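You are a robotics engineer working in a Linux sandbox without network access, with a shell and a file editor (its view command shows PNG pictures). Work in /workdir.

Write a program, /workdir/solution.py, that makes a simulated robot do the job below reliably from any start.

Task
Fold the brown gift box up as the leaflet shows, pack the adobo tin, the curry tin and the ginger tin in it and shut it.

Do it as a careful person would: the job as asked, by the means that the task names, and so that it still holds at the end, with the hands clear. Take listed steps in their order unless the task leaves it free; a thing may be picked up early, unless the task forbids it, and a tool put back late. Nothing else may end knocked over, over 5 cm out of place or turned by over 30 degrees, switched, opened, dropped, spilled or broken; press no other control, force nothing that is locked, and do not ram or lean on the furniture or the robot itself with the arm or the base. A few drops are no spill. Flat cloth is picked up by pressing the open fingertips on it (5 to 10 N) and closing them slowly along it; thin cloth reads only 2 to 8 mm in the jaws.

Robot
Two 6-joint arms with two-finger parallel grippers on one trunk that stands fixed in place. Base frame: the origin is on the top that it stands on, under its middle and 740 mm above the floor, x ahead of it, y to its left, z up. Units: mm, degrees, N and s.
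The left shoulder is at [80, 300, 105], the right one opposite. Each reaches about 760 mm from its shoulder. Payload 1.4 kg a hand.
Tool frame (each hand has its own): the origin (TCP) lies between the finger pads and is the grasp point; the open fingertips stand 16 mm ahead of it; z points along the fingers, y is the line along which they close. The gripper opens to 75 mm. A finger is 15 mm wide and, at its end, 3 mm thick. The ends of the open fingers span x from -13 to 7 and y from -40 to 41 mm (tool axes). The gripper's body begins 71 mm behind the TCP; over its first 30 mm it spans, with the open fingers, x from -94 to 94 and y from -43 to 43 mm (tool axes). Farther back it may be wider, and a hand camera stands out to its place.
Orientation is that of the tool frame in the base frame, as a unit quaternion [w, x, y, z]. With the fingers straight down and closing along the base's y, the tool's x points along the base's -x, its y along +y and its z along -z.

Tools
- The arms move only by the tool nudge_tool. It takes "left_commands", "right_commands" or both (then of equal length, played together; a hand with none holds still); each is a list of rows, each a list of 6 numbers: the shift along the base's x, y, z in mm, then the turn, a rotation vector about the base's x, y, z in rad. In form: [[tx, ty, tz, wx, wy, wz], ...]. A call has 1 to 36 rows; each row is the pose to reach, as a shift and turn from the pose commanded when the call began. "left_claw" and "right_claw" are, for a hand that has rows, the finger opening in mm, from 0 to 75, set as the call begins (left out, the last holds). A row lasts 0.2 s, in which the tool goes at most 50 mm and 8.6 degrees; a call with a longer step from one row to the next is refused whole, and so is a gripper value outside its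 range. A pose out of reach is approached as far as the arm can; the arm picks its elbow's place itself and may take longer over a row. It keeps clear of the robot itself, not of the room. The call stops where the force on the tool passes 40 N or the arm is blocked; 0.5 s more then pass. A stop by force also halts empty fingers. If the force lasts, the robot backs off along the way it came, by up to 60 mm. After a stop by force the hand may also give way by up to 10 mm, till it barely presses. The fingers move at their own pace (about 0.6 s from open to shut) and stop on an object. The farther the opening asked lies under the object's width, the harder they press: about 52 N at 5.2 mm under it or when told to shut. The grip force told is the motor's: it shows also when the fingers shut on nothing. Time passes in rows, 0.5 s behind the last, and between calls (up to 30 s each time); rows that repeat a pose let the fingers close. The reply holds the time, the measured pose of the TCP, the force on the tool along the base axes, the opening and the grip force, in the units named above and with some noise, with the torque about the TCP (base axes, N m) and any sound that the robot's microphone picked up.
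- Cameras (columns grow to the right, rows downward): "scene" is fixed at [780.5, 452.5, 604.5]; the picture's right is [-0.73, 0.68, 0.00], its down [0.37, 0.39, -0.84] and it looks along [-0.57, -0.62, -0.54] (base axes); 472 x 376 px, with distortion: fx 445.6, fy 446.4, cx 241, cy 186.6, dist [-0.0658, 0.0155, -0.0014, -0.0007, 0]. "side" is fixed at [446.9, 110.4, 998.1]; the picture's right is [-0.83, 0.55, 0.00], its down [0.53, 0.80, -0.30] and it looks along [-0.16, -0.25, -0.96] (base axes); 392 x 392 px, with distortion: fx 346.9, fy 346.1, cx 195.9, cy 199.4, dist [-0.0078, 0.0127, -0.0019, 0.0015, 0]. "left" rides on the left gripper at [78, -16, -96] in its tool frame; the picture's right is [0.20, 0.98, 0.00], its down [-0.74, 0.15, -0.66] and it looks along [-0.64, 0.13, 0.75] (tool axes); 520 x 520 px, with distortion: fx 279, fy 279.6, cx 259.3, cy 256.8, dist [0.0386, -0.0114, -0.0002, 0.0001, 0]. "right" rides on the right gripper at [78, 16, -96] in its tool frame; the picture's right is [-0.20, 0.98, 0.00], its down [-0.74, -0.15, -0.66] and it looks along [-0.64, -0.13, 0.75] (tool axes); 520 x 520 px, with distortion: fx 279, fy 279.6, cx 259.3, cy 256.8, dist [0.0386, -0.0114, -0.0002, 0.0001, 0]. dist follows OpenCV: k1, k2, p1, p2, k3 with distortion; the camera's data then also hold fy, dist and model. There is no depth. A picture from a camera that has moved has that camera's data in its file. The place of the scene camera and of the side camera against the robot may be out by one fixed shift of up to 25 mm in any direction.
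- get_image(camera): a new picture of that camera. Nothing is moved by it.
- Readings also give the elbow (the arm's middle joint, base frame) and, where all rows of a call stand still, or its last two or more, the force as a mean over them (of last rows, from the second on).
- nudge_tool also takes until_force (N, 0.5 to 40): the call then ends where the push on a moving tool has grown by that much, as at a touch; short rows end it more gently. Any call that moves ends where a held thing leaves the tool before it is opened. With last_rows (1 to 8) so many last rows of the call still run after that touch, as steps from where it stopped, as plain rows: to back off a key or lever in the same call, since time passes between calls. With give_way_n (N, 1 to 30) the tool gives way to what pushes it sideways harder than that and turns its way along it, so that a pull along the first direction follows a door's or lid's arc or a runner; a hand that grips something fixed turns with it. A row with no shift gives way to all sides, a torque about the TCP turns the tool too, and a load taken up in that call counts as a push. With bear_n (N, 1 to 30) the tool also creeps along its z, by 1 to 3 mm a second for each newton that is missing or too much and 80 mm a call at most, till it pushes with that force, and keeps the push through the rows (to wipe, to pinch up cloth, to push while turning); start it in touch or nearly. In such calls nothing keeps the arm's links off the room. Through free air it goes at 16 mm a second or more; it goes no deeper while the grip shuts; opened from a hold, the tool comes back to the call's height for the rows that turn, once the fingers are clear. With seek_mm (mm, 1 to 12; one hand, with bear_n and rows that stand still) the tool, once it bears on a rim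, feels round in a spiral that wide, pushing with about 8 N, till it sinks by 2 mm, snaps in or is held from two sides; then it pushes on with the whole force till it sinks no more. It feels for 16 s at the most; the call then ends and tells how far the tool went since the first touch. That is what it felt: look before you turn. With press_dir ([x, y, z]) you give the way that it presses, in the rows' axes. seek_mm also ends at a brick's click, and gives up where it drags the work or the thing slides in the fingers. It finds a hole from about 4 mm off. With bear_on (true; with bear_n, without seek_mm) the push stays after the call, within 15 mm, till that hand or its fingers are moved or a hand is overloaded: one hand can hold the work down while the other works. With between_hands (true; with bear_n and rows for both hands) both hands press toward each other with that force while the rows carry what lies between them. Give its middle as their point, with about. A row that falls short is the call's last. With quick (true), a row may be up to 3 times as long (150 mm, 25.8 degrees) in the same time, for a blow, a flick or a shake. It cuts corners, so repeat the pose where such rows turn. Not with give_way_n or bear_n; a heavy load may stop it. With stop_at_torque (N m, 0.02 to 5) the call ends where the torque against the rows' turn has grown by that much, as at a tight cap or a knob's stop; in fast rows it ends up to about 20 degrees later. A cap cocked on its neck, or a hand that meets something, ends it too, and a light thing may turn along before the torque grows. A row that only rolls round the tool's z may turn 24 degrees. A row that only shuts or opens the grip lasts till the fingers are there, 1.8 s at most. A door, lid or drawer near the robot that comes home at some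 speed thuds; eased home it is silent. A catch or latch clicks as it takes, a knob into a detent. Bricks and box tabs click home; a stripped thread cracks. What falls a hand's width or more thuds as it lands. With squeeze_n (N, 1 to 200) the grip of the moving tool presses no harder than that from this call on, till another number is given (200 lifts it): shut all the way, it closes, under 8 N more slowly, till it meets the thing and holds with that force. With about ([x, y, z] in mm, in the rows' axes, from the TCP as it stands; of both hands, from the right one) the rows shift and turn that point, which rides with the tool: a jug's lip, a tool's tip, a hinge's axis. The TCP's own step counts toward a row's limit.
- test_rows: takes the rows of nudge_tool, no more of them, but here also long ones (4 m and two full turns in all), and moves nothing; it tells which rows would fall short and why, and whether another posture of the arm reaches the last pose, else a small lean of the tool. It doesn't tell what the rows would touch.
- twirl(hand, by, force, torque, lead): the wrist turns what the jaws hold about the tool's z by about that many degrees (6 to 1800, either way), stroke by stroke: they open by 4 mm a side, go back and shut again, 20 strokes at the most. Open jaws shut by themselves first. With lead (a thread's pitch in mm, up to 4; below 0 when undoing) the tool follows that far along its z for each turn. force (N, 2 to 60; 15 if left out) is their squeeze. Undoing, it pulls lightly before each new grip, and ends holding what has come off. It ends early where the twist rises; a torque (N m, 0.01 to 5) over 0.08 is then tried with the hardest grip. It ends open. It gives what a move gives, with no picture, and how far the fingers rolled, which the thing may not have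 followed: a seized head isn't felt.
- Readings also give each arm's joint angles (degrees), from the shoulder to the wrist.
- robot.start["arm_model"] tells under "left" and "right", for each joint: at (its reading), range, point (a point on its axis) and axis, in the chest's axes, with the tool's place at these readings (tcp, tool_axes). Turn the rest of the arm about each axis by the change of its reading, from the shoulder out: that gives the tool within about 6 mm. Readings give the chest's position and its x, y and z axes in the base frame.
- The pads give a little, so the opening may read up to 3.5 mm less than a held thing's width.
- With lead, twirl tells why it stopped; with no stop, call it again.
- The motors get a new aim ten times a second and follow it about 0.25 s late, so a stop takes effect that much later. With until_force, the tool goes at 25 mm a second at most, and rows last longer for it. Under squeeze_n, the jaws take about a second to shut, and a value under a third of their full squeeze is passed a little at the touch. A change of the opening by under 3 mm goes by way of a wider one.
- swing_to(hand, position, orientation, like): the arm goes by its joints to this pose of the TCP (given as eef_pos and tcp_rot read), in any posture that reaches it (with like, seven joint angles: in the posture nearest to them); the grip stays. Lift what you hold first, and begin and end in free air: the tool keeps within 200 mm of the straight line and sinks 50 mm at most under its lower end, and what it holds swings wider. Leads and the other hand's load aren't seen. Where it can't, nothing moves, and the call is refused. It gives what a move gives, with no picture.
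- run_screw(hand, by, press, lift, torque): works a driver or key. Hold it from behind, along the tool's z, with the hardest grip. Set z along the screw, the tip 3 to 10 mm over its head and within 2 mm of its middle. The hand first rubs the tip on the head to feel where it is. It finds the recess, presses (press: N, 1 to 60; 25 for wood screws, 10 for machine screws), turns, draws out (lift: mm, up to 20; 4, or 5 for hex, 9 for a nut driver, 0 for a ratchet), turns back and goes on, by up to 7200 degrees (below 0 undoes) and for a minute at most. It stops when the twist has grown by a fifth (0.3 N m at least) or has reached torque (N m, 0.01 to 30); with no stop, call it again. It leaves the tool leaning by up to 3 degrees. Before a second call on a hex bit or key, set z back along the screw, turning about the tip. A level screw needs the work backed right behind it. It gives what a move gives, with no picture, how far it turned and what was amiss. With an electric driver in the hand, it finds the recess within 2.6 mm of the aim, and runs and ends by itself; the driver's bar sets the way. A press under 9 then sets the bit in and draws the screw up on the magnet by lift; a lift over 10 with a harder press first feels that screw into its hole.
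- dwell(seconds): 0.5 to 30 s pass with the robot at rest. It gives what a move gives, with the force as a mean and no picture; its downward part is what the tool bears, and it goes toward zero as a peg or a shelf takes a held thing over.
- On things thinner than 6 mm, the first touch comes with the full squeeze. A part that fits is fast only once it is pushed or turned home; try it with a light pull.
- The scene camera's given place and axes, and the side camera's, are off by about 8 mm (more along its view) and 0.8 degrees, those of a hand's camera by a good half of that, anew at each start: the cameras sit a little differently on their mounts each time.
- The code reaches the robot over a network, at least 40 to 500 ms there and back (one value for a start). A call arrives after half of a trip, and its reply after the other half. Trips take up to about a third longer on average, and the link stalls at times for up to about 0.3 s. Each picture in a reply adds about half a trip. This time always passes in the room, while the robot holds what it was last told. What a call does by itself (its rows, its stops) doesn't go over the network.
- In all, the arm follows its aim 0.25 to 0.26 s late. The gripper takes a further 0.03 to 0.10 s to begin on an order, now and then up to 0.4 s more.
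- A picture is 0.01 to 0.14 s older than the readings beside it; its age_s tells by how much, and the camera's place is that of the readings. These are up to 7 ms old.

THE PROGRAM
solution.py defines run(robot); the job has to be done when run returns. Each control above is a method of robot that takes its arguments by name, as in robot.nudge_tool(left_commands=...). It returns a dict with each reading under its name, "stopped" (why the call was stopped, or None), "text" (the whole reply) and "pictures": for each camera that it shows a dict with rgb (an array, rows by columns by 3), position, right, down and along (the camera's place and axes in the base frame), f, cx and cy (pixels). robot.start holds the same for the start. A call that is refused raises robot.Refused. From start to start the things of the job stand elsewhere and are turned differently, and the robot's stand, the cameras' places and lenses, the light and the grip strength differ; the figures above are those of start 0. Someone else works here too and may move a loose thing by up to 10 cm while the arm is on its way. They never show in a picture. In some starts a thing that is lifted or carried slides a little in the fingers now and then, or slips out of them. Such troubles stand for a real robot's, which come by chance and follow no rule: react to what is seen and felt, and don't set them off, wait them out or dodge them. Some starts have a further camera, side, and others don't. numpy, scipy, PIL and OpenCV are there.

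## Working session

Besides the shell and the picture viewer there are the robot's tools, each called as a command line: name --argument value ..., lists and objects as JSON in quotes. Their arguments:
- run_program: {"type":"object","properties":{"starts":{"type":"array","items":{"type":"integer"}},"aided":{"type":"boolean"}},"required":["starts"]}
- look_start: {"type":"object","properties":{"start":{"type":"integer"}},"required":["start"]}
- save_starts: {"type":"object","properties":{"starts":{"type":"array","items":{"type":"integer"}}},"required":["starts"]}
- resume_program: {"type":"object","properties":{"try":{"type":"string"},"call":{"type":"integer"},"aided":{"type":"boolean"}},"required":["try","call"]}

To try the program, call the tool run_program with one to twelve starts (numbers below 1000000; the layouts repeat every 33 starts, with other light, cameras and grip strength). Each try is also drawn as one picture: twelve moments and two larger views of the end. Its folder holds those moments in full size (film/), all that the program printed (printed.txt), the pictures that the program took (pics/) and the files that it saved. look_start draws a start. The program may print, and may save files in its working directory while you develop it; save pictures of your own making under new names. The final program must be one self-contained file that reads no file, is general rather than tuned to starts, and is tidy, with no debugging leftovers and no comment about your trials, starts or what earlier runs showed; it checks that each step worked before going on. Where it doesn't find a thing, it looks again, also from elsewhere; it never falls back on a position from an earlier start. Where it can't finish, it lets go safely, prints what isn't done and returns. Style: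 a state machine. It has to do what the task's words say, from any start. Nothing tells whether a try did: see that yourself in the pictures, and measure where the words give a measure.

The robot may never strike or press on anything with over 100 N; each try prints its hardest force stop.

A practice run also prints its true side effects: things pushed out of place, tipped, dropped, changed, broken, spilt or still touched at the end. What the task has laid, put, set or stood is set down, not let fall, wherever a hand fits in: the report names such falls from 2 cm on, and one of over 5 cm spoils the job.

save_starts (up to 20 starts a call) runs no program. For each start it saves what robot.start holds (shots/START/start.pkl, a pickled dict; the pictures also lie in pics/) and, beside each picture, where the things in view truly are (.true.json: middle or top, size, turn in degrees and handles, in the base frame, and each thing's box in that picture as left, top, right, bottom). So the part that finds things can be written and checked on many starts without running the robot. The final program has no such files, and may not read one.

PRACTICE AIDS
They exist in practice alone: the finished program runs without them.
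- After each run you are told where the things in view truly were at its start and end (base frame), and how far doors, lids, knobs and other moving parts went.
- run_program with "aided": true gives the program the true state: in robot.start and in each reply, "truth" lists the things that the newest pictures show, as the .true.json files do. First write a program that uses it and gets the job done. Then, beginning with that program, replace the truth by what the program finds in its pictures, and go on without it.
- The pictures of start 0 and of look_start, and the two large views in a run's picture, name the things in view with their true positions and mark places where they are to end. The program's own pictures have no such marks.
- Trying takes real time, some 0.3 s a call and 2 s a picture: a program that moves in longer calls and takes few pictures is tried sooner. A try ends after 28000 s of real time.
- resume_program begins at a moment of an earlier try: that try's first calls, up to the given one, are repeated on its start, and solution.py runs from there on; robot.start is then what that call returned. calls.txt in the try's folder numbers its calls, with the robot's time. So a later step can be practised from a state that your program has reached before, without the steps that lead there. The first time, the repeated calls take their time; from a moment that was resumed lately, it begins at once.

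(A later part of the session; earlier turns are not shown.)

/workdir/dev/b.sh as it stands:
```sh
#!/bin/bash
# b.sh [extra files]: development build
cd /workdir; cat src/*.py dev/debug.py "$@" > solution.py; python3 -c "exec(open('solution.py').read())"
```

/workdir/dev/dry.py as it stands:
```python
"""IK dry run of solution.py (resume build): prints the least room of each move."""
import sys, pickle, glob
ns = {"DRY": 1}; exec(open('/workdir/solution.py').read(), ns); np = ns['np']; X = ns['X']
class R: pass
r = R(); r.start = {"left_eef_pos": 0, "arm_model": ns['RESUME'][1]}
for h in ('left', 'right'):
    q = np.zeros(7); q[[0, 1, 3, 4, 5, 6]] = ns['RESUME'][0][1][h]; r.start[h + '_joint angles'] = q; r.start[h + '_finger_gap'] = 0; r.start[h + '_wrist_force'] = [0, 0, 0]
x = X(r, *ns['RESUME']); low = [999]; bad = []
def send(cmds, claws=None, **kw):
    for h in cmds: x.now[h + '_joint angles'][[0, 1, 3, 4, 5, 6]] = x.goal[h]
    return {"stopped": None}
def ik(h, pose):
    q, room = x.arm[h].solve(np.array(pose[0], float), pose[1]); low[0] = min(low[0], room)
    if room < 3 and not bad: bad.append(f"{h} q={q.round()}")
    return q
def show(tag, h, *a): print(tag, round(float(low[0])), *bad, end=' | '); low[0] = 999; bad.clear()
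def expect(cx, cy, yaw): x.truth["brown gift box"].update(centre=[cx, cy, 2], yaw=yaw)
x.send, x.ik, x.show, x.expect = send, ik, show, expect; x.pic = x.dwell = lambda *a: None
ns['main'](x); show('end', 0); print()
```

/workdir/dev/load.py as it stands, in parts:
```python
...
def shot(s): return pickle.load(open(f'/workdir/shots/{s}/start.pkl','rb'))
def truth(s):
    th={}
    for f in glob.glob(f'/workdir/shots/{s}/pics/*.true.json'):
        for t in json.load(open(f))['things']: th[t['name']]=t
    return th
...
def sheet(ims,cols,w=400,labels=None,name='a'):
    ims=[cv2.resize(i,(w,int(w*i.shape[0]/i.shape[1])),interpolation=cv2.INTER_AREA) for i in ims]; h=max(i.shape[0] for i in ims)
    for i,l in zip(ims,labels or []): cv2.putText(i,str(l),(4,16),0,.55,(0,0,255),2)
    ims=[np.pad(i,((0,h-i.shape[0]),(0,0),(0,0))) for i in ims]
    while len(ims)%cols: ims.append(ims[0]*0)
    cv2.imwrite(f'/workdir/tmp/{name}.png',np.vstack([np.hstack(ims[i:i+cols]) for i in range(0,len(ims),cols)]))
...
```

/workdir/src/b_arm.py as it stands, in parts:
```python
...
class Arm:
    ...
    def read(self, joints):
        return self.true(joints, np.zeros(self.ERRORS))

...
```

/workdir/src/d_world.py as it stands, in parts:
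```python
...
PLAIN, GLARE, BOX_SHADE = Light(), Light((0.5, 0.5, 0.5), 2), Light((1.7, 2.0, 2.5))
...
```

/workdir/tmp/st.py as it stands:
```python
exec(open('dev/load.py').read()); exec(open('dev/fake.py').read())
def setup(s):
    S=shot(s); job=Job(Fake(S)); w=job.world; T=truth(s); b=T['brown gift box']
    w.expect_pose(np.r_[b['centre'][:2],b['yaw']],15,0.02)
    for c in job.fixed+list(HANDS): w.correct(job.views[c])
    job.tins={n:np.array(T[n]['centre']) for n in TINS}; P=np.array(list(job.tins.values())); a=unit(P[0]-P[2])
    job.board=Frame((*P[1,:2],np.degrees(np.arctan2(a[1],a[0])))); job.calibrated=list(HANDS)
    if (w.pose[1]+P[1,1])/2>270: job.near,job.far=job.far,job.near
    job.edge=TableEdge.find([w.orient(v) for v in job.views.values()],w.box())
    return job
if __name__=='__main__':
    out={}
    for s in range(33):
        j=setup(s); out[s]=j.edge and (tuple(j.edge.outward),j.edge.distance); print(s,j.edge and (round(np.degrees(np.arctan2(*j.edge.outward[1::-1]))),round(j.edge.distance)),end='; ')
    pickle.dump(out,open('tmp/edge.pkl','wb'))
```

View /workdir/tmp/a.png

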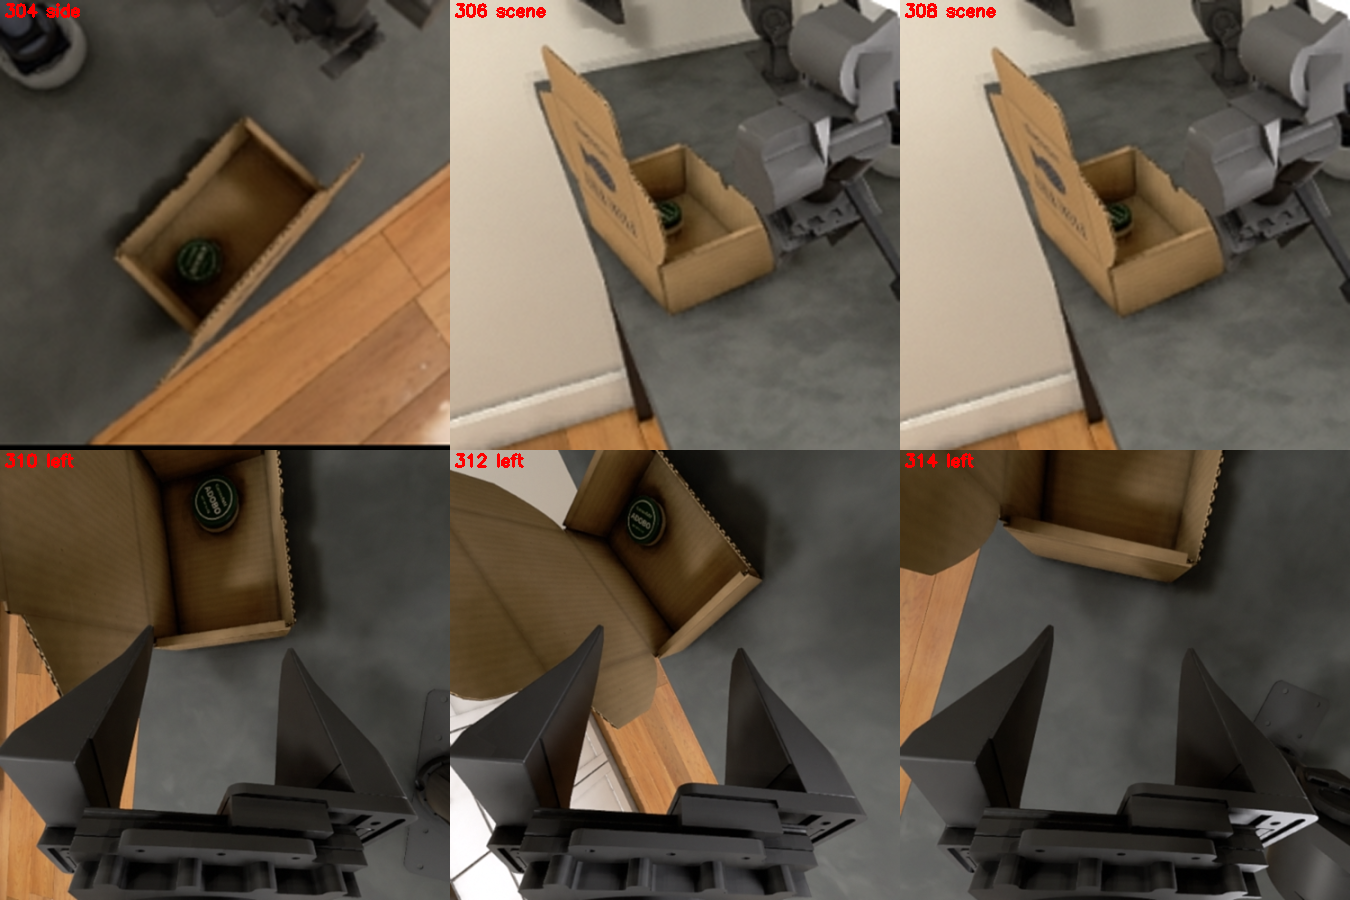

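```bash
cd /workdir
python3 - <<'E'
exec(open('dev/load.py').read())
ims=[];labs=[]
for s in (15,27):
    for c in ('scene','side'):
        ims.append(shot(s)['pictures'][c]['rgb'][...,::-1].copy()); labs.append(f'{s} {c}')
    print(s,{k:(np.round(v.get('centre',v.get('top'))).tolist(),v.get('yaw')) for k,v in truth(s).items()})
sheet(ims,2,520,labs)
E
V=1 timeout 300 python3 tmp/dry.py 15 27
```

```text
15 {'brown gift box': ([215.0, -47.0, 2.0], 18.0), 'adobo tin': ([445.0, 263.0, 17.0], 71.0), 'brown gift box inside': ([214.0, -43.0, 3.0], 18.0), 'curry tin': ([358.0, 279.0, 17.0], 80.0), 'ginger tin': ([272.0, 295.0, 17.0], 89.0), 'white tin board': ([358.0, 279.0, 4.0], 80.0), 'brown gift box right lid wing': ([266.0, 173.0, 2.0], None), 'brown gift box right front ear': ([367.0, -97.0, 2.0], None), 'brown gift box front wall': ([245.0, -138.0, 2.0], None), 'brown gift box right back ear': ([308.0, 84.0, 2.0], None), 'brown gift box right inner wall': ([412.0, 18.0, 2.0], None), 'brown gift box tuck flap': ([127.0, 222.0, 2.0], None), 'brown gift box right wall top': ([379.0, 7.0, 2.0], None), 'brown gift box lid': ([156.0, 135.0, 2.0], None), 'brown gift box right outer wall': ([344.0, -4.0, 2.0], None), 'brown gift box left front ear': ([122.0, -177.0, 2.0], None)}
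27 {'brown gift box': ([265.0, -307.0, 2.0], 125.0), 'adobo tin': ([375.0, 114.0, 17.0], 110.0), 'brown gift box inside': ([262.0, -309.0, 3.0], 125.0), 'curry tin': ([297.0, 72.0, 17.0], 119.0), 'ginger tin': ([220.0, 30.0, 17.0], 128.0), 'brown gift box left front ear': ([417.0, -359.0, 2.0], None), 'brown gift box front wall': ([344.0, -252.0, 2.0], None), 'brown gift box left outer wall': ([342.0, -419.0, 2.0], None), 'brown gift box left wall top': ([363.0, -448.0, 2.0], None), 'brown gift box left inner wall': ([383.0, -477.0, 2.0], None), 'brown gift box right front ear': ([270.0, -147.0, 2.0], None), 'brown gift box left back ear': ([260.0, -467.0, 2.0], None), 'brown gift box back wall': ([186.0, -362.0, 2.0], None), 'brown gift box right outer wall': ([187.0, -195.0, 2.0], None), 'white tin board': ([297.0, 72.0, 4.0], 119.0), 'brown gift box right wall top': ([167.0, -166.0, 2.0], None)}
15 ok regr7[292 -26  73] bend-3[289 -12 107] lid_-94[ 239 -234  271] side3[255 -63 271] side25[309  16 266] pack25[260 -29 253] wing14[260 -29 253] tuck-32[290 -73 268] {'lift_ear': 6, 'turn_round': 4, 'raise_back': 3, 'fold_wings': 3, 'crease_lid': 14, 'tuck': 3}
27 ok regr-9[395  -9  83] bend5[ 381 -212   89] lid_-7[ 459 -160  -60] side24[ 303 -281 -100] side25[ 377 -155 -114] pack25[ 343 -124 -103] wing14[ 343 -124 -103] tuck6[ 358 -134  -95] {'lift_ear': 3, 'fold_ears': 9}
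```

View /workdir/tmp/a.png

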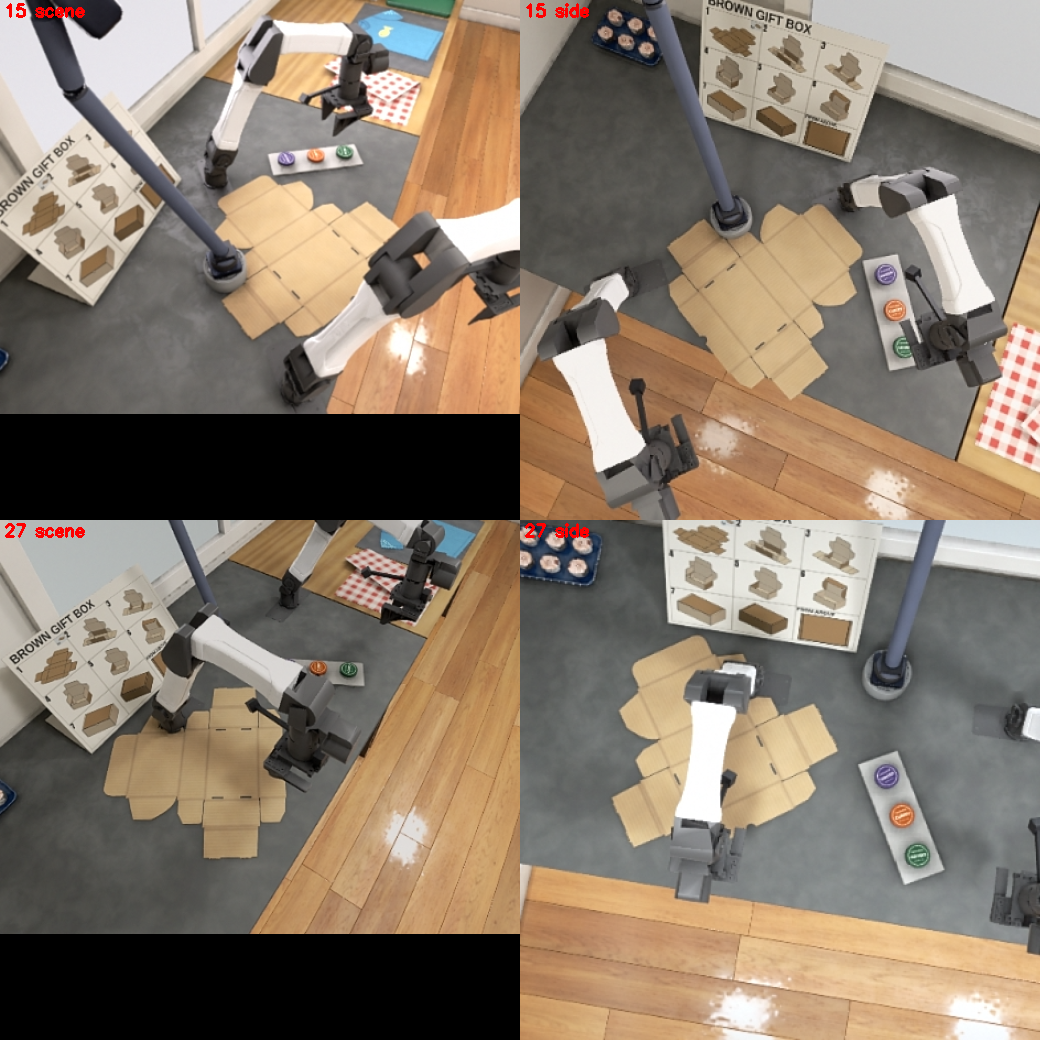

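```bash
cd /workdir && cp -r src bak/src_2340 && cat tmp/x.py && dev/b.sh tmp/x.py && python3 -c "
import ast;ast.parse(open('solution.py').read());print('ok')"; python3 -m pyflakes solution.py 2>/dev/null | head
```

```text
SETBACKS = 5
ok
```

run_program --starts '[74,76,77,81,84,85,87,89,91,92,93,94]' --aided true

```text
start 74: the program ran to its end; ended at 951 s after 430 calls; force stops 0; side effects: none; picture: runs/098_start74/film.png
truly, at the start (base frame, mm): brown gift box middle [268.0, -195.0, 2.0], turned 106.0 degrees; adobo tin middle [137.0, 166.0, 17.0], turned -103.0 degrees; brown gift box inside top [264.0, -197.0, 3.0], turned 106.0 degrees; curry tin middle [225.0, 160.0, 17.0], turned -94.0 degrees; ginger tin middle [313.0, 154.0, 17.0], turned -85.0 degrees; brown gift box left front ear middle [396.0, -292.0, 2.0], turned to -0.0 degrees (shut 90.0, open 0.0); brown gift box left outer wall middle [307.0, -326.0, 2.0], turned to 0.0 degrees (shut 90.0, open 0.0); brown gift box left wall top middle [317.0, -360.0, 2.0], turned to 0.0 degrees (shut 90.0, open 0.0); brown gift box left inner wall middle [327.0, -394.0, 2.0], turned to 0.0 degrees (shut 90.0, open 0.0); brown gift box front wall middle [361.0, -168.0, 2.0], turned to 0.0 degrees (shut 90.0, open 0.0); brown gift box left back ear middle [213.0, -346.0, 2.0], turned to 0.0 degrees (shut 90.0, open 0.0); white tin board middle [225.0, 160.0, 4.0], turned -94.0 degrees; brown gift box back wall middle [176.0, -223.0, 2.0], turned to -0.0 degrees (shut 90.0, open 0.0); brown gift box right front ear middle [323.0, -45.0, 2.0], turned to -0.0 degrees (shut 90.0, open 0.0); brown gift box right outer wall middle [230.0, -65.0, 2.0], turned to 0.0 degrees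 (shut 90.0, open 0.0); brown gift box left lid wing middle [117.0, -362.0, 2.0], turned to 0.0 degrees (shut 90.0, open 0.0)
truly, at the end (base frame, mm): brown gift box middle [352.0, -134.0, 2.0], turned -95.0 degrees; white tin board middle [225.0, 160.0, 4.0], turned -94.0 degrees; brown gift box right wall top middle [343.0, -234.0, 67.0], turned to 90.6 degrees (shut 90.0, open 0.0); brown gift box right outer wall middle [342.0, -237.0, 34.0], turned to 89.6 degrees (shut 90.0, open 0.0); brown gift box right inner wall middle [343.0, -230.0, 34.0], turned to 88.8 degrees (shut 90.0, open 0.0); brown gift box lid middle [356.0, -135.0, 64.0], turned to 93.8 degrees (shut 90.0, open 0.0); brown gift box tuck flap middle [292.0, -129.0, 33.0], turned to 85.4 degrees (shut 90.0, open 0.0); brown gift box front wall middle [285.0, -128.0, 34.0], turned to 84.6 degrees (shut 90.0, open 0.0); brown gift box back wall middle [417.0, -140.0, 34.0], turned to 88.4 degrees (shut 90.0, open 0.0); brown gift box left wall top middle [361.0, -35.0, 67.0], turned to 90.2 degrees (shut 90.0, open 0.0); brown gift box left outer wall middle [362.0, -31.0, 34.0], turned to 89.6 degrees (shut 90.0, open 0.0); brown gift box left lid wing middle [364.0, -43.0, 40.0], turned to 89.1 degrees (shut 90.0, open 0.0)
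truly, parts that move: brown gift box left front ear turns from 90 (shut) to 0 (open) degrees: -0 at the start, -0 to 151.6 on the way, 89.5 at the end; brown gift box left outer wall turns from 90 (shut) to 0 (open) degrees: 0 at the start, 0 to 90.4 on the way, 89.6 at the end; brown gift box left wall top turns from 90 (shut) to 0 (open) degrees: 0 at the start, 0 to 99.1 on the way, 90.2 at the end; brown gift box left inner wall turns from 90 (shut) to 0 (open) degrees: 0 at the start, 0 to 109 on the way, 89.2 at the end; brown gift box front wall turns from 90 (shut) to 0 (open) degrees: 0 at the start, -4.5 to 95.4 on the way, 84.6 at the end; brown gift box left back ear turns from 90 (shut) to 0 (open) degrees: 0 at the start, -27.8 to 158.8 on the way, 89.6 at the end; brown gift box back wall turns from 90 (shut) to 0 (open) degrees: -0 at the start, -0.9 to 140.9 on the way, 88.4 at the end; brown gift box right front ear turns from 90 (shut) to 0 (open) degrees: -0 at the start, -0 to 151.3 on the way, 89.5 at the end
['428:finish'] setbacks 0 cpu 100

start 76: the program ran to its end; ended at 940 s after 423 calls; force stops 0; side effects: none; picture: runs/098_start76/film.png
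truly, at the start (base frame, mm): brown gift box middle [271.0, -209.0, 2.0], turned 76.0 degrees; adobo tin middle [252.0, 312.0, 17.0], turned 176.0 degrees; brown gift box inside top [268.0, -208.0, 3.0], turned 76.0 degrees; curry tin middle [259.0, 224.0, 17.0], turned -175.0 degrees; ginger tin middle [266.0, 137.0, 17.0], turned -166.0 degrees; brown gift box front wall middle [365.0, -232.0, 2.0], turned to 0.0 degrees (shut 90.0, open 0.0); brown gift box left front ear middle [333.0, -356.0, 2.0], turned to -0.0 degrees (shut 90.0, open 0.0); white tin board middle [259.0, 224.0, 4.0], turned -175.0 degrees; brown gift box left outer wall middle [239.0, -341.0, 2.0], turned to 0.0 degrees (shut 90.0, open 0.0); brown gift box left wall top middle [230.0, -375.0, 2.0], turned to 0.0 degrees (shut 90.0, open 0.0); brown gift box right front ear middle [395.0, -107.0, 2.0], turned to -0.0 degrees (shut 90.0, open 0.0); brown gift box left inner wall middle [221.0, -410.0, 2.0], turned to 0.0 degrees (shut 90.0, open 0.0); brown gift box right outer wall middle [304.0, -77.0, 2.0], turned to 0.0 degrees (shut 90.0, open 0.0); brown gift box back wall middle [178.0, -185.0, 2.0], turned to -0.0 degrees (shut 90.0, open 0.0); brown gift box left back ear middle [148.0, -310.0, 2.0], turned to 0.0 degrees (shut 90.0, open 0.0); brown gift box right wall top middle [313.0, -42.0, 2.0], turned to 0.0 degrees (shut 90.0, open 0.0)
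truly, at the end (base frame, mm): brown gift box middle [335.0, -136.0, 2.0], turned -95.0 degrees; ginger tin middle [322.0, -86.0, 12.0], turned 136.0 degrees; white tin board middle [255.0, 225.0, 4.0], turned -177.0 degrees; brown gift box right wall top middle [326.0, -236.0, 67.0], turned to 90.7 degrees (shut 90.0, open 0.0); brown gift box right outer wall middle [326.0, -239.0, 34.0], turned to 89.5 degrees (shut 90.0, open 0.0); brown gift box right front ear middle [288.0, -232.0, 35.0], turned to 89.5 degrees (shut 90.0, open 0.0); brown gift box right inner wall middle [326.0, -232.0, 34.0], turned to 88.7 degrees (shut 90.0, open 0.0); brown gift box lid middle [341.0, -137.0, 64.0], turned to 95.5 degrees (shut 90.0, open 0.0); brown gift box tuck flap middle [277.0, -131.0, 33.0], turned to 83.5 degrees (shut 90.0, open 0.0); brown gift box front wall middle [269.0, -130.0, 34.0], turned to 84.7 degrees (shut 90.0, open 0.0); brown gift box back wall middle [401.0, -142.0, 34.0], turned to 86.6 degrees (shut 90.0, open 0.0); brown gift box left wall top middle [344.0, -36.0, 67.0], turned to 90.6 degrees (shut 90.0, open 0.0); brown gift box left front ear middle [306.0, -33.0, 35.0], turned to 89.5 degrees (shut 90.0, open 0.0); brown gift box left outer wall middle [345.0, -33.0, 34.0], turned to 89.5 degrees (shut 90.0, open 0.0); brown gift box left inner wall middle [344.0, -40.0, 34.0], turned to 88.8 degrees (shut 90.0, open 0.0); brown gift box left lid wing middle [349.0, -45.0, 40.0], turned to 89.1 degrees (shut 90.0, open 0.0)
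truly, parts that move: brown gift box front wall turns from 90 (shut) to 0 (open) degrees: 0 at the start, -3.9 to 93.5 on the way, 84.7 at the end; brown gift box left front ear turns from 90 (shut) to 0 (open) degrees: -0 at the start, -0 to 157.8 on the way, 89.5 at the end; brown gift box left outer wall turns from 90 (shut) to 0 (open) degrees: 0 at the start, -0.8 to 90.4 on the way, 89.5 at the end; brown gift box left wall top turns from 90 (shut) to 0 (open) degrees: 0 at the start, 0 to 98.1 on the way, 90.6 at the end; brown gift box right front ear turns from 90 (shut) to 0 (open) degrees: -0 at the start, -0 to 152 on the way, 89.5 at the end; brown gift box left inner wall turns from 90 (shut) to 0 (open) degrees: 0 at the start, 0 to 111 on the way, 88.8 at the end; brown gift box right outer wall turns from 90 (shut) to 0 (open) degrees: 0 at the start, -0.8 to 90.4 on the way, 89.5 at the end; brown gift box back wall turns from 90 (shut) to 0 (open) degrees: -0 at the start, -1.4 to 148.6 on the way, 86.6 at the end
['421:finish'] setbacks 0 cpu 104

start 77: the program ran to its end; ended at 947 s after 439 calls; force stops 0; side effects: none; picture: runs/098_start77/film.png
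truly, at the start (base frame, mm): brown gift box middle [300.0, -229.0, 2.0], turned 102.0 degrees; adobo tin middle [159.0, 82.0, 17.0], turned -77.0 degrees; brown gift box inside top [296.0, -230.0, 3.0], turned 102.0 degrees; curry tin middle [240.0, 115.0, 17.0], turned -68.0 degrees; ginger tin middle [322.0, 149.0, 17.0], turned -59.0 degrees; brown gift box left front ear middle [419.0, -336.0, 2.0], turned to -0.0 degrees (shut 90.0, open 0.0); brown gift box front wall middle [394.0, -210.0, 2.0], turned to 0.0 degrees (shut 90.0, open 0.0); brown gift box left outer wall middle [327.0, -362.0, 2.0], turned to 0.0 degrees (shut 90.0, open 0.0); brown gift box left wall top middle [334.0, -398.0, 2.0], turned to 0.0 degrees (shut 90.0, open 0.0); brown gift box left inner wall middle [341.0, -432.0, 2.0], turned to 0.0 degrees (shut 90.0, open 0.0); brown gift box left back ear middle [232.0, -374.0, 2.0], turned to 0.0 degrees (shut 90.0, open 0.0); brown gift box back wall middle [205.0, -249.0, 2.0], turned to -0.0 degrees (shut 90.0, open 0.0); brown gift box right front ear middle [367.0, -84.0, 2.0], turned to -0.0 degrees (shut 90.0, open 0.0); white tin board middle [240.0, 115.0, 4.0], turned -68.0 degrees; brown gift box right outer wall middle [273.0, -96.0, 2.0], turned to 0.0 degrees (shut 90.0, open 0.0); brown gift box right wall top middle [265.0, -61.0, 2.0], turned to 0.0 degrees (shut 90.0, open 0.0)
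truly, at the end (base frame, mm): brown gift box right wall top middle [352.0, -237.0, 66.0], turned to 91.1 degrees (shut 90.0, open 0.0); brown gift box right front ear middle [314.0, -234.0, 35.0], turned to 89.5 degrees (shut 90.0, open 0.0); brown gift box right outer wall middle [352.0, -241.0, 34.0], turned to 89.6 degrees (shut 90.0, open 0.0); white tin board middle [234.0, 115.0, 4.0], turned -68.0 degrees; brown gift box right inner wall middle [353.0, -234.0, 34.0], turned to 88.3 degrees (shut 90.0, open 0.0); brown gift box lid middle [365.0, -138.0, 64.0], turned to 93.3 degrees (shut 90.0, open 0.0); brown gift box tuck flap middle [302.0, -132.0, 33.0], turned to 86.0 degrees (shut 90.0, open 0.0); brown gift box front wall middle [295.0, -131.0, 34.0], turned to 84.7 degrees (shut 90.0, open 0.0); brown gift box back wall middle [426.0, -144.0, 34.0], turned to 88.8 degrees (shut 90.0, open 0.0); brown gift box left front ear middle [333.0, -34.0, 35.0], turned to 89.5 degrees (shut 90.0, open 0.0); brown gift box left wall top middle [371.0, -38.0, 67.0], turned to 89.9 degrees (shut 90.0, open 0.0); brown gift box left outer wall middle [371.0, -35.0, 34.0], turned to 89.6 degrees (shut 90.0, open 0.0); brown gift box left lid wing middle [373.0, -46.0, 40.0], turned to 89.1 degrees (shut 90.0, open 0.0)
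truly, parts that move: brown gift box left front ear turns from 90 (shut) to 0 (open) degrees: -0 at the start, -0 to 151.9 on the way, 89.5 at the end; brown gift box front wall turns from 90 (shut) to 0 (open) degrees: 0 at the start, -3.9 to 94.8 on the way, 84.7 at the end; brown gift box left outer wall turns from 90 (shut) to 0 (open) degrees: 0 at the start, 0 to 90.4 on the way, 89.6 at the end; brown gift box left wall top turns from 90 (shut) to 0 (open) degrees: 0 at the start, 0 to 99.1 on the way, 89.9 at the end; brown gift box left inner wall turns from 90 (shut) to 0 (open) degrees: 0 at the start, 0 to 107 on the way, 89.5 at the end; brown gift box left back ear turns from 90 (shut) to 0 (open) degrees: 0 at the start, -27.8 to 159.1 on the way, 89.6 at the end; brown gift box back wall turns from 90 (shut) to 0 (open) degrees: -0 at the start, -1.3 to 147.9 on the way, 88.8 at the end; brown gift box right front ear turns from 90 (shut) to 0 (open) degrees: -0 at the start, -0 to 153.1 on the way, 89.5 at the end
['437:finish'] setbacks 0 cpu 108

start 81: the program ran to its end; ended at 472 s after 187 calls; force stops 0; side effects: gift box on the floor; picture: runs/098_start81/film.png
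truly, at the start (base frame, mm): brown gift box middle [215.0, -47.0, 2.0], turned 18.0 degrees; adobo tin middle [445.0, 263.0, 17.0], turned 71.0 degrees; brown gift box inside top [214.0, -43.0, 3.0], turned 18.0 degrees; curry tin middle [358.0, 279.0, 17.0], turned 80.0 degrees; ginger tin middle [272.0, 295.0, 17.0], turned 89.0 degrees; white tin board middle [358.0, 279.0, 4.0], turned 80.0 degrees; brown gift box right lid wing middle [266.0, 173.0, 2.0], turned to 0.0 degrees (shut 90.0, open 0.0); brown gift box right front ear middle [367.0, -97.0, 2.0], turned to -0.0 degrees (shut 90.0, open 0.0); brown gift box front wall middle [245.0, -138.0, 2.0], turned to 0.0 degrees (shut 90.0, open 0.0); brown gift box right back ear middle [308.0, 84.0, 2.0], turned to 0.0 degrees (shut 90.0, open 0.0); brown gift box right inner wall middle [412.0, 18.0, 2.0], turned to 0.0 degrees (shut 90.0, open 0.0); brown gift box tuck flap middle [127.0, 222.0, 2.0], turned to -0.0 degrees (shut 90.0, open 0.0); brown gift box right wall top middle [379.0, 7.0, 2.0], turned to 0.0 degrees (shut 90.0, open 0.0); brown gift box lid middle [156.0, 135.0, 2.0], turned to -0.0 degrees (shut 90.0, open 0.0); brown gift box right outer wall middle [344.0, -4.0, 2.0], turned to 0.0 degrees (shut 90.0, open 0.0); brown gift box left front ear middle [122.0, -177.0, 2.0], turned to -0.0 degrees (shut 90.0, open 0.0)
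truly, at the end (base frame, mm): brown gift box middle [514.0, -627.0, -702.0], turned 168.0 degrees; adobo tin middle [445.0, 263.0, 17.0], turned 71.0 degrees; brown gift box inside top [515.0, -623.0, -704.0], turned 168.0 degrees; curry tin middle [358.0, 279.0, 17.0], turned 80.0 degrees; ginger tin middle [272.0, 295.0, 17.0], turned 89.0 degrees; white tin board middle [358.0, 279.0, 4.0], turned 80.0 degrees; red sifter middle [301.0, 375.0, -277.0], turned -135.0 degrees; yellow screw cap middle [246.0, 430.0, -272.0], turned -135.0 degrees; grey cap board middle [197.0, 380.0, -286.0], turned 45.0 degrees
truly, parts that move: brown gift box right lid wing turns from 90 (shut) to 0 (open) degrees: 0 at the start, 0 to 0.8 on the way, 0.7 at the end; brown gift box right front ear turns from 90 (shut) to 0 (open) degrees: -0 at the start, -0 to 89.2 on the way, 50 at the end; brown gift box front wall turns from 90 (shut) to 0 (open) degrees: 0 at the start, -1.6 to 89.6 on the way, 50.1 at the end; brown gift box right back ear turns from 90 (shut) to 0 (open) degrees: 0 at the start, 0 to 1 on the way, 0.9 at the end; brown gift box right inner wall turns from 90 (shut) to 0 (open) degrees: 0 at the start, -0.1 to 0.1 on the way, -0.1 at the end; brown gift box tuck flap turns from 90 (shut) to 0 (open) degrees: -0 at the start, -0 to -0 on the way, -0 at the end; brown gift box right wall top turns from 90 (shut) to 0 (open) degrees: 0 at the start, -0.1 to 0 on the way, -0 at the end; brown gift box lid turns from 90 (shut) to 0 (open) degrees: -0 at the start, -0 to 0.1 on the way, 0 at the end
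turn_round: an arm fell short of its aim
turn_round: the right hand has not got the front wall
turn_round: the right hand has not got the front wall
turn_round: the place [501.  33. 112.] is out of reach
fetch_box: the right hand has not got the box
turn_round: the place [508.  61. 112.] is out of reach
['186:turn_round'] setbacks 6 cpu 156

start 84: the program ran to its end; ended at 980 s after 431 calls; force stops 0; side effects: none; picture: runs/098_start84/film.png
truly, at the start (base frame, mm): brown gift box middle [239.0, 163.0, 2.0], turned 105.0 degrees; adobo tin middle [222.0, 677.0, 17.0], turned 151.0 degrees; brown gift box inside top [235.0, 162.0, 3.0], turned 105.0 degrees; curry tin middle [192.0, 594.0, 17.0], turned 160.0 degrees; ginger tin middle [162.0, 511.0, 17.0], turned 169.0 degrees; brown gift box right front ear middle [298.0, 311.0, 2.0], turned to -0.0 degrees (shut 90.0, open 0.0); brown gift box front wall middle [332.0, 187.0, 2.0], turned to 0.0 degrees (shut 90.0, open 0.0); brown gift box right outer wall middle [204.0, 294.0, 2.0], turned to 0.0 degrees (shut 90.0, open 0.0); brown gift box right wall top middle [195.0, 329.0, 2.0], turned to 0.0 degrees (shut 90.0, open 0.0); brown gift box right inner wall middle [186.0, 363.0, 2.0], turned to 0.0 degrees (shut 90.0, open 0.0); brown gift box left front ear middle [363.0, 62.0, 2.0], turned to -0.0 degrees (shut 90.0, open 0.0); brown gift box left inner wall middle [291.0, -38.0, 2.0], turned to 0.0 degrees (shut 90.0, open 0.0); brown gift box right back ear middle [114.0, 263.0, 2.0], turned to 0.0 degrees (shut 90.0, open 0.0); brown gift box left outer wall middle [273.0, 31.0, 2.0], turned to 0.0 degrees (shut 90.0, open 0.0); brown gift box back wall middle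 [145.0, 139.0, 2.0], turned to -0.0 degrees (shut 90.0, open 0.0); brown gift box left wall top middle [282.0, -3.0, 2.0], turned to 0.0 degrees (shut 90.0, open 0.0)
truly, at the end (base frame, mm): brown gift box middle [340.0, 128.0, 2.0], turned -86.0 degrees; white tin board middle [194.0, 596.0, 4.0], turned 160.0 degrees; brown gift box left wall top middle [332.0, 228.0, 67.0], turned to 90.5 degrees (shut 90.0, open 0.0); brown gift box left outer wall middle [332.0, 231.0, 34.0], turned to 89.6 degrees (shut 90.0, open 0.0); brown gift box left front ear middle [294.0, 225.0, 35.0], turned to 89.5 degrees (shut 90.0, open 0.0); brown gift box left inner wall middle [333.0, 224.0, 34.0], turned to 88.8 degrees (shut 90.0, open 0.0); brown gift box left lid wing middle [335.0, 220.0, 40.0], turned to 89.1 degrees (shut 90.0, open 0.0); brown gift box lid middle [342.0, 128.0, 64.0], turned to 92.6 degrees (shut 90.0, open 0.0); brown gift box tuck flap middle [280.0, 123.0, 33.0], turned to 86.7 degrees (shut 90.0, open 0.0); brown gift box front wall middle [273.0, 123.0, 34.0], turned to 84.6 degrees (shut 90.0, open 0.0); brown gift box back wall middle [404.0, 133.0, 34.0], turned to 89.5 degrees (shut 90.0, open 0.0); brown gift box right wall top middle [348.0, 28.0, 67.0], turned to 89.4 degrees (shut 90.0, open 0.0); brown gift box right front ear middle [309.0, 25.0, 35.0], turned to 89.5 degrees (shut 90.0, open 0.0); brown gift box right outer wall middle [348.0, 25.0, 34.0], turned to 89.6 degrees (shut 90.0, open 0.0); brown gift box right inner wall middle [347.0, 32.0, 35.0], turned to 90.0 degrees (shut 90.0, open 0.0); brown gift box right lid wing middle [349.0, 36.0, 40.0], turned to 89.1 degrees (shut 90.0, open 0.0)
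truly, parts that move: brown gift box right front ear turns from 90 (shut) to 0 (open) degrees: -0 at the start, -0 to 152 on the way, 89.5 at the end; brown gift box front wall turns from 90 (shut) to 0 (open) degrees: 0 at the start, -4.4 to 93.1 on the way, 84.6 at the end; brown gift box right outer wall turns from 90 (shut) to 0 (open) degrees: 0 at the start, -0.2 to 90.4 on the way, 89.6 at the end; brown gift box right wall top turns from 90 (shut) to 0 (open) degrees: 0 at the start, 0 to 99 on the way, 89.4 at the end; brown gift box right inner wall turns from 90 (shut) to 0 (open) degrees: 0 at the start, 0 to 108.4 on the way, 90 at the end; brown gift box left front ear turns from 90 (shut) to 0 (open) degrees: -0 at the start, -0 to 150.5 on the way, 89.5 at the end; brown gift box left inner wall turns from 90 (shut) to 0 (open) degrees: 0 at the start, 0 to 111.5 on the way, 88.8 at the end; brown gift box right back ear turns from 90 (shut) to 0 (open) degrees: 0 at the start, -28.2 to 158.1 on the way, 89.6 at the end
['429:finish'] setbacks 0 cpu 107

start 85: the program ran to its end; ended at 1105 s after 489 calls; force stops 1, the hardest at 40 N; side effects: none; picture: runs/098_start85/film.png
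truly, at the start (base frame, mm): brown gift box middle [288.0, -154.0, 2.0], turned 107.0 degrees; adobo tin middle [376.0, 172.0, 17.0], turned 68.0 degrees; brown gift box inside top [284.0, -155.0, 3.0], turned 107.0 degrees; curry tin middle [290.0, 192.0, 17.0], turned 77.0 degrees; ginger tin middle [205.0, 212.0, 17.0], turned 86.0 degrees; brown gift box left front ear middle [416.0, -250.0, 2.0], turned to -0.0 degrees (shut 90.0, open 0.0); brown gift box left wall top middle [337.0, -318.0, 2.0], turned to 0.0 degrees (shut 90.0, open 0.0); brown gift box left outer wall middle [327.0, -284.0, 2.0], turned to 0.0 degrees (shut 90.0, open 0.0); brown gift box left inner wall middle [347.0, -352.0, 2.0], turned to 0.0 degrees (shut 90.0, open 0.0); white tin board middle [290.0, 192.0, 4.0], turned 77.0 degrees; brown gift box left back ear middle [234.0, -304.0, 2.0], turned to 0.0 degrees (shut 90.0, open 0.0); brown gift box front wall middle [380.0, -126.0, 2.0], turned to 0.0 degrees (shut 90.0, open 0.0); brown gift box back wall middle [195.0, -181.0, 2.0], turned to -0.0 degrees (shut 90.0, open 0.0); brown gift box left lid wing middle [137.0, -320.0, 2.0], turned to 0.0 degrees (shut 90.0, open 0.0); brown gift box right inner wall middle [228.0, 45.0, 2.0], turned to 0.0 degrees (shut 90.0, open 0.0); brown gift box right front ear middle [342.0, -3.0, 2.0], turned to -0.0 degrees (shut 90.0, open 0.0)
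truly, at the end (base frame, mm): brown gift box middle [418.0, -111.0, 2.0], turned -89.0 degrees; white tin board middle [290.0, 192.0, 4.0], turned 77.0 degrees; brown gift box right front ear middle [381.0, -212.0, 35.0], turned to 89.5 degrees (shut 90.0, open 0.0); brown gift box right wall top middle [420.0, -212.0, 67.0], turned to 89.7 degrees (shut 90.0, open 0.0); brown gift box right outer wall middle [420.0, -215.0, 34.0], turned to 89.5 degrees (shut 90.0, open 0.0); brown gift box right inner wall middle [419.0, -208.0, 35.0], turned to 89.7 degrees (shut 90.0, open 0.0); brown gift box left front ear middle [378.0, -12.0, 35.0], turned to 89.5 degrees (shut 90.0, open 0.0); brown gift box left wall top middle [416.0, -11.0, 67.0], turned to 88.3 degrees (shut 90.0, open 0.0); brown gift box left outer wall middle [416.0, -8.0, 34.0], turned to 89.5 degrees (shut 90.0, open 0.0); brown gift box left inner wall middle [416.0, -15.0, 35.0], turned to 91.0 degrees (shut 90.0, open 0.0); brown gift box front wall middle [351.0, -113.0, 34.0], turned to 84.6 degrees (shut 90.0, open 0.0); brown gift box left lid wing middle [422.0, -19.0, 40.0], turned to 89.1 degrees (shut 90.0, open 0.0); brown gift box tuck flap middle [359.0, -112.0, 33.0], turned to 83.3 degrees (shut 90.0, open 0.0); brown gift box lid middle [423.0, -111.0, 64.0], turned to 95.7 degrees (shut 90.0, open 0.0); brown gift box back wall middle [484.0, -110.0, 34.0], turned to 86.4 degrees (shut 90.0, open 0.0)
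truly, parts that move: brown gift box left front ear turns from 90 (shut) to 0 (open) degrees: -0 at the start, -0 to 153.4 on the way, 89.5 at the end; brown gift box left wall top turns from 90 (shut) to 0 (open) degrees: 0 at the start, 0 to 99.3 on the way, 88.3 at the end; brown gift box left outer wall turns from 90 (shut) to 0 (open) degrees: 0 at the start, 0 to 90.4 on the way, 89.5 at the end; brown gift box left inner wall turns from 90 (shut) to 0 (open) degrees: 0 at the start, 0 to 109.3 on the way, 91 at the end; brown gift box left back ear turns from 90 (shut) to 0 (open) degrees: 0 at the start, -28.3 to 157.8 on the way, 89.5 at the end; brown gift box front wall turns from 90 (shut) to 0 (open) degrees: 0 at the start, -1.9 to 95.7 on the way, 84.6 at the end; brown gift box back wall turns from 90 (shut) to 0 (open) degrees: -0 at the start, -0.3 to 92.1 on the way, 86.4 at the end; brown gift box left lid wing turns from 90 (shut) to 0 (open) degrees: 0 at the start, -1.1 to 99.4 on the way, 89.1 at the end
drag_to_edge: stopped in row 10 (right hand): the force on the tool passed its limit at 40 N (the readings are from after the stop); the commanded pose is now the measured one
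fold_ears: the crease 'right front ear' stands at only 0 degrees
['487:finish'] setbacks 2 cpu 136

start 87: the program ran to its end; ended at 966 s after 445 calls; force stops 0; side effects: none; picture: runs/098_start87/film.png
truly, at the start (base frame, mm): brown gift box middle [260.0, -312.0, 2.0], turned 117.0 degrees; adobo tin middle [267.0, 176.0, 17.0], turned 120.0 degrees; brown gift box inside top [256.0, -314.0, 3.0], turned 117.0 degrees; curry tin middle [198.0, 120.0, 17.0], turned 129.0 degrees; ginger tin middle [130.0, 65.0, 17.0], turned 138.0 degrees; brown gift box front wall middle [345.0, -268.0, 2.0], turned to 0.0 degrees (shut 90.0, open 0.0); brown gift box left front ear middle [404.0, -382.0, 2.0], turned to -0.0 degrees (shut 90.0, open 0.0); brown gift box left outer wall middle [322.0, -433.0, 2.0], turned to 0.0 degrees (shut 90.0, open 0.0); brown gift box right front ear middle [285.0, -154.0, 2.0], turned to -0.0 degrees (shut 90.0, open 0.0); brown gift box left wall top middle [339.0, -464.0, 2.0], turned to 0.0 degrees (shut 90.0, open 0.0); brown gift box left inner wall middle [355.0, -496.0, 2.0], turned to 0.0 degrees (shut 90.0, open 0.0); brown gift box right outer wall middle [197.0, -191.0, 2.0], turned to 0.0 degrees (shut 90.0, open 0.0); brown gift box back wall middle [174.0, -356.0, 2.0], turned to -0.0 degrees (shut 90.0, open 0.0); brown gift box left back ear middle [234.0, -470.0, 2.0], turned to 0.0 degrees (shut 90.0, open 0.0); brown gift box right wall top middle [181.0, -159.0, 2.0], turned to 0.0 degrees (shut 90.0, open 0.0); white tin board middle [198.0, 120.0, 4.0], turned 129.0 degrees
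truly, at the end (base frame, mm): brown gift box right wall top middle [356.0, -224.0, 66.0], turned to 91.0 degrees (shut 90.0, open 0.0); brown gift box right outer wall middle [356.0, -228.0, 34.0], turned to 89.6 degrees (shut 90.0, open 0.0); white tin board middle [198.0, 120.0, 4.0], turned 129.0 degrees; brown gift box right inner wall middle [356.0, -221.0, 34.0], turned to 88.3 degrees (shut 90.0, open 0.0); brown gift box right lid wing middle [360.0, -217.0, 40.0], turned to 89.1 degrees (shut 90.0, open 0.0); brown gift box lid middle [364.0, -125.0, 64.0], turned to 93.9 degrees (shut 90.0, open 0.0); brown gift box tuck flap middle [301.0, -122.0, 33.0], turned to 85.3 degrees (shut 90.0, open 0.0); brown gift box front wall middle [294.0, -121.0, 34.0], turned to 84.7 degrees (shut 90.0, open 0.0); brown gift box left wall top middle [365.0, -24.0, 67.0], turned to 89.5 degrees (shut 90.0, open 0.0); brown gift box left front ear middle [327.0, -23.0, 35.0], turned to 89.5 degrees (shut 90.0, open 0.0); brown gift box back wall middle [426.0, -127.0, 34.0], turned to 88.2 degrees (shut 90.0, open 0.0); brown gift box left outer wall middle [365.0, -21.0, 34.0], turned to 89.6 degrees (shut 90.0, open 0.0); brown gift box left inner wall middle [365.0, -28.0, 35.0], turned to 90.1 degrees (shut 90.0, open 0.0)
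truly, parts that move: brown gift box front wall turns from 90 (shut) to 0 (open) degrees: 0 at the start, -3.2 to 93.6 on the way, 84.7 at the end; brown gift box left front ear turns from 90 (shut) to 0 (open) degrees: -0 at the start, -0 to 152.5 on the way, 89.5 at the end; brown gift box left outer wall turns from 90 (shut) to 0 (open) degrees: 0 at the start, -1.1 to 90.4 on the way, 89.6 at the end; brown gift box right front ear turns from 90 (shut) to 0 (open) degrees: -0 at the start, -0 to 149 on the way, 89.5 at the end; brown gift box left wall top turns from 90 (shut) to 0 (open) degrees: 0 at the start, -0.1 to 99.6 on the way, 89.5 at the end; brown gift box left inner wall turns from 90 (shut) to 0 (open) degrees: 0 at the start, 0 to 110.9 on the way, 90.1 at the end; brown gift box right outer wall turns from 90 (shut) to 0 (open) degrees: 0 at the start, -0.3 to 90.5 on the way, 89.6 at the end; brown gift box back wall turns from 90 (shut) to 0 (open) degrees: -0 at the start, -0.2 to 148.1 on the way, 88.2 at the end
['443:finish'] setbacks 0 cpu 106

start 89: the program ran to its end; ended at 971 s after 399 calls; force stops 0; side effects: none; picture: runs/098_start89/film.png
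truly, at the start (base frame, mm): brown gift box middle [294.0, -226.0, 2.0], turned 107.0 degrees; adobo tin middle [139.0, 182.0, 17.0], turned -110.0 degrees; brown gift box inside top [290.0, -227.0, 3.0], turned 107.0 degrees; curry tin middle [225.0, 164.0, 17.0], turned -101.0 degrees; ginger tin middle [311.0, 147.0, 17.0], turned -92.0 degrees; brown gift box left front ear middle [424.0, -320.0, 2.0], turned to -0.0 degrees (shut 90.0, open 0.0); brown gift box left outer wall middle [335.0, -355.0, 2.0], turned to 0.0 degrees (shut 90.0, open 0.0); brown gift box front wall middle [386.0, -197.0, 2.0], turned to 0.0 degrees (shut 90.0, open 0.0); brown gift box left wall top middle [346.0, -389.0, 2.0], turned to 0.0 degrees (shut 90.0, open 0.0); brown gift box left inner wall middle [356.0, -423.0, 2.0], turned to 0.0 degrees (shut 90.0, open 0.0); brown gift box left back ear middle [242.0, -377.0, 2.0], turned to 0.0 degrees (shut 90.0, open 0.0); brown gift box back wall middle [202.0, -255.0, 2.0], turned to -0.0 degrees (shut 90.0, open 0.0); white tin board middle [225.0, 164.0, 4.0], turned -101.0 degrees; brown gift box right front ear middle [347.0, -74.0, 2.0], turned to -0.0 degrees (shut 90.0, open 0.0); brown gift box right outer wall middle [254.0, -96.0, 2.0], turned to 0.0 degrees (shut 90.0, open 0.0); brown gift box left lid wing middle [145.0, -394.0, 2.0], turned to 0.0 degrees (shut 90.0, open 0.0)
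truly, at the end (base frame, mm): brown gift box middle [335.0, -130.0, 2.0], turned -111.0 degrees; adobo tin middle [139.0, 182.0, 17.0], turned -110.0 degrees; brown gift box inside top [339.0, -131.0, 3.0], turned -111.0 degrees; curry tin middle [225.0, 164.0, 17.0], turned -101.0 degrees; ginger tin middle [311.0, 147.0, 17.0], turned -92.0 degrees; white tin board middle [225.0, 164.0, 4.0], turned -101.0 degrees; brown gift box right lid wing middle [360.0, -264.0, 130.0], turned to -1.4 degrees (shut 90.0, open 0.0); brown gift box right wall top middle [299.0, -223.0, 66.0], turned to 92.3 degrees (shut 90.0, open 0.0); brown gift box right outer wall middle [298.0, -226.0, 34.0], turned to 89.6 degrees (shut 90.0, open 0.0); brown gift box right inner wall middle [300.0, -219.0, 34.0], turned to 87.0 degrees (shut 90.0, open 0.0); brown gift box front wall middle [273.0, -105.0, 34.0], turned to 85.1 degrees (shut 90.0, open 0.0); brown gift box left outer wall middle [373.0, -33.0, 34.0], turned to 89.5 degrees (shut 90.0, open 0.0); brown gift box left wall top middle [372.0, -36.0, 66.0], turned to 91.1 degrees (shut 90.0, open 0.0); brown gift box left inner wall middle [370.0, -40.0, 34.0], turned to 88.3 degrees (shut 90.0, open 0.0); brown gift box lid middle [402.0, -156.0, 129.0], turned to -0.1 degrees (shut 90.0, open 0.0); brown gift box tuck flap middle [407.0, -157.0, 220.0], turned to 0.1 degrees (shut 90.0, open 0.0)
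truly, parts that move: brown gift box left front ear turns from 90 (shut) to 0 (open) degrees: -0 at the start, -0 to 151.4 on the way, 89.5 at the end; brown gift box left outer wall turns from 90 (shut) to 0 (open) degrees: 0 at the start, -0.2 to 90.4 on the way, 89.5 at the end; brown gift box front wall turns from 90 (shut) to 0 (open) degrees: 0 at the start, -3.7 to 95.4 on the way, 85.1 at the end; brown gift box left wall top turns from 90 (shut) to 0 (open) degrees: 0 at the start, 0 to 99.1 on the way, 91.1 at the end; brown gift box left inner wall turns from 90 (shut) to 0 (open) degrees: 0 at the start, 0 to 106.8 on the way, 88.3 at the end; brown gift box left back ear turns from 90 (shut) to 0 (open) degrees: 0 at the start, -27.8 to 159.1 on the way, 89.5 at the end; brown gift box back wall turns from 90 (shut) to 0 (open) degrees: -0 at the start, -0.7 to 92.1 on the way, 86.8 at the end; brown gift box right front ear turns from 90 (shut) to 0 (open) degrees: -0 at the start, -0 to 153.8 on the way, 89.5 at the end
fetch_tin: an arm fell short of its aim
fetch_tin: an arm fell short of its aim
fetch_tin: an arm fell short of its aim
fetch_tin: an arm fell short of its aim
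fetch_tin: an arm fell short of its aim
fetch_tin: an arm fell short of its aim
['390:fetch_tin'] setbacks 6 cpu 147

start 91: the program ran to its end; ended at 919 s after 426 calls; force stops 0; side effects: none; picture: runs/098_start91/film.png
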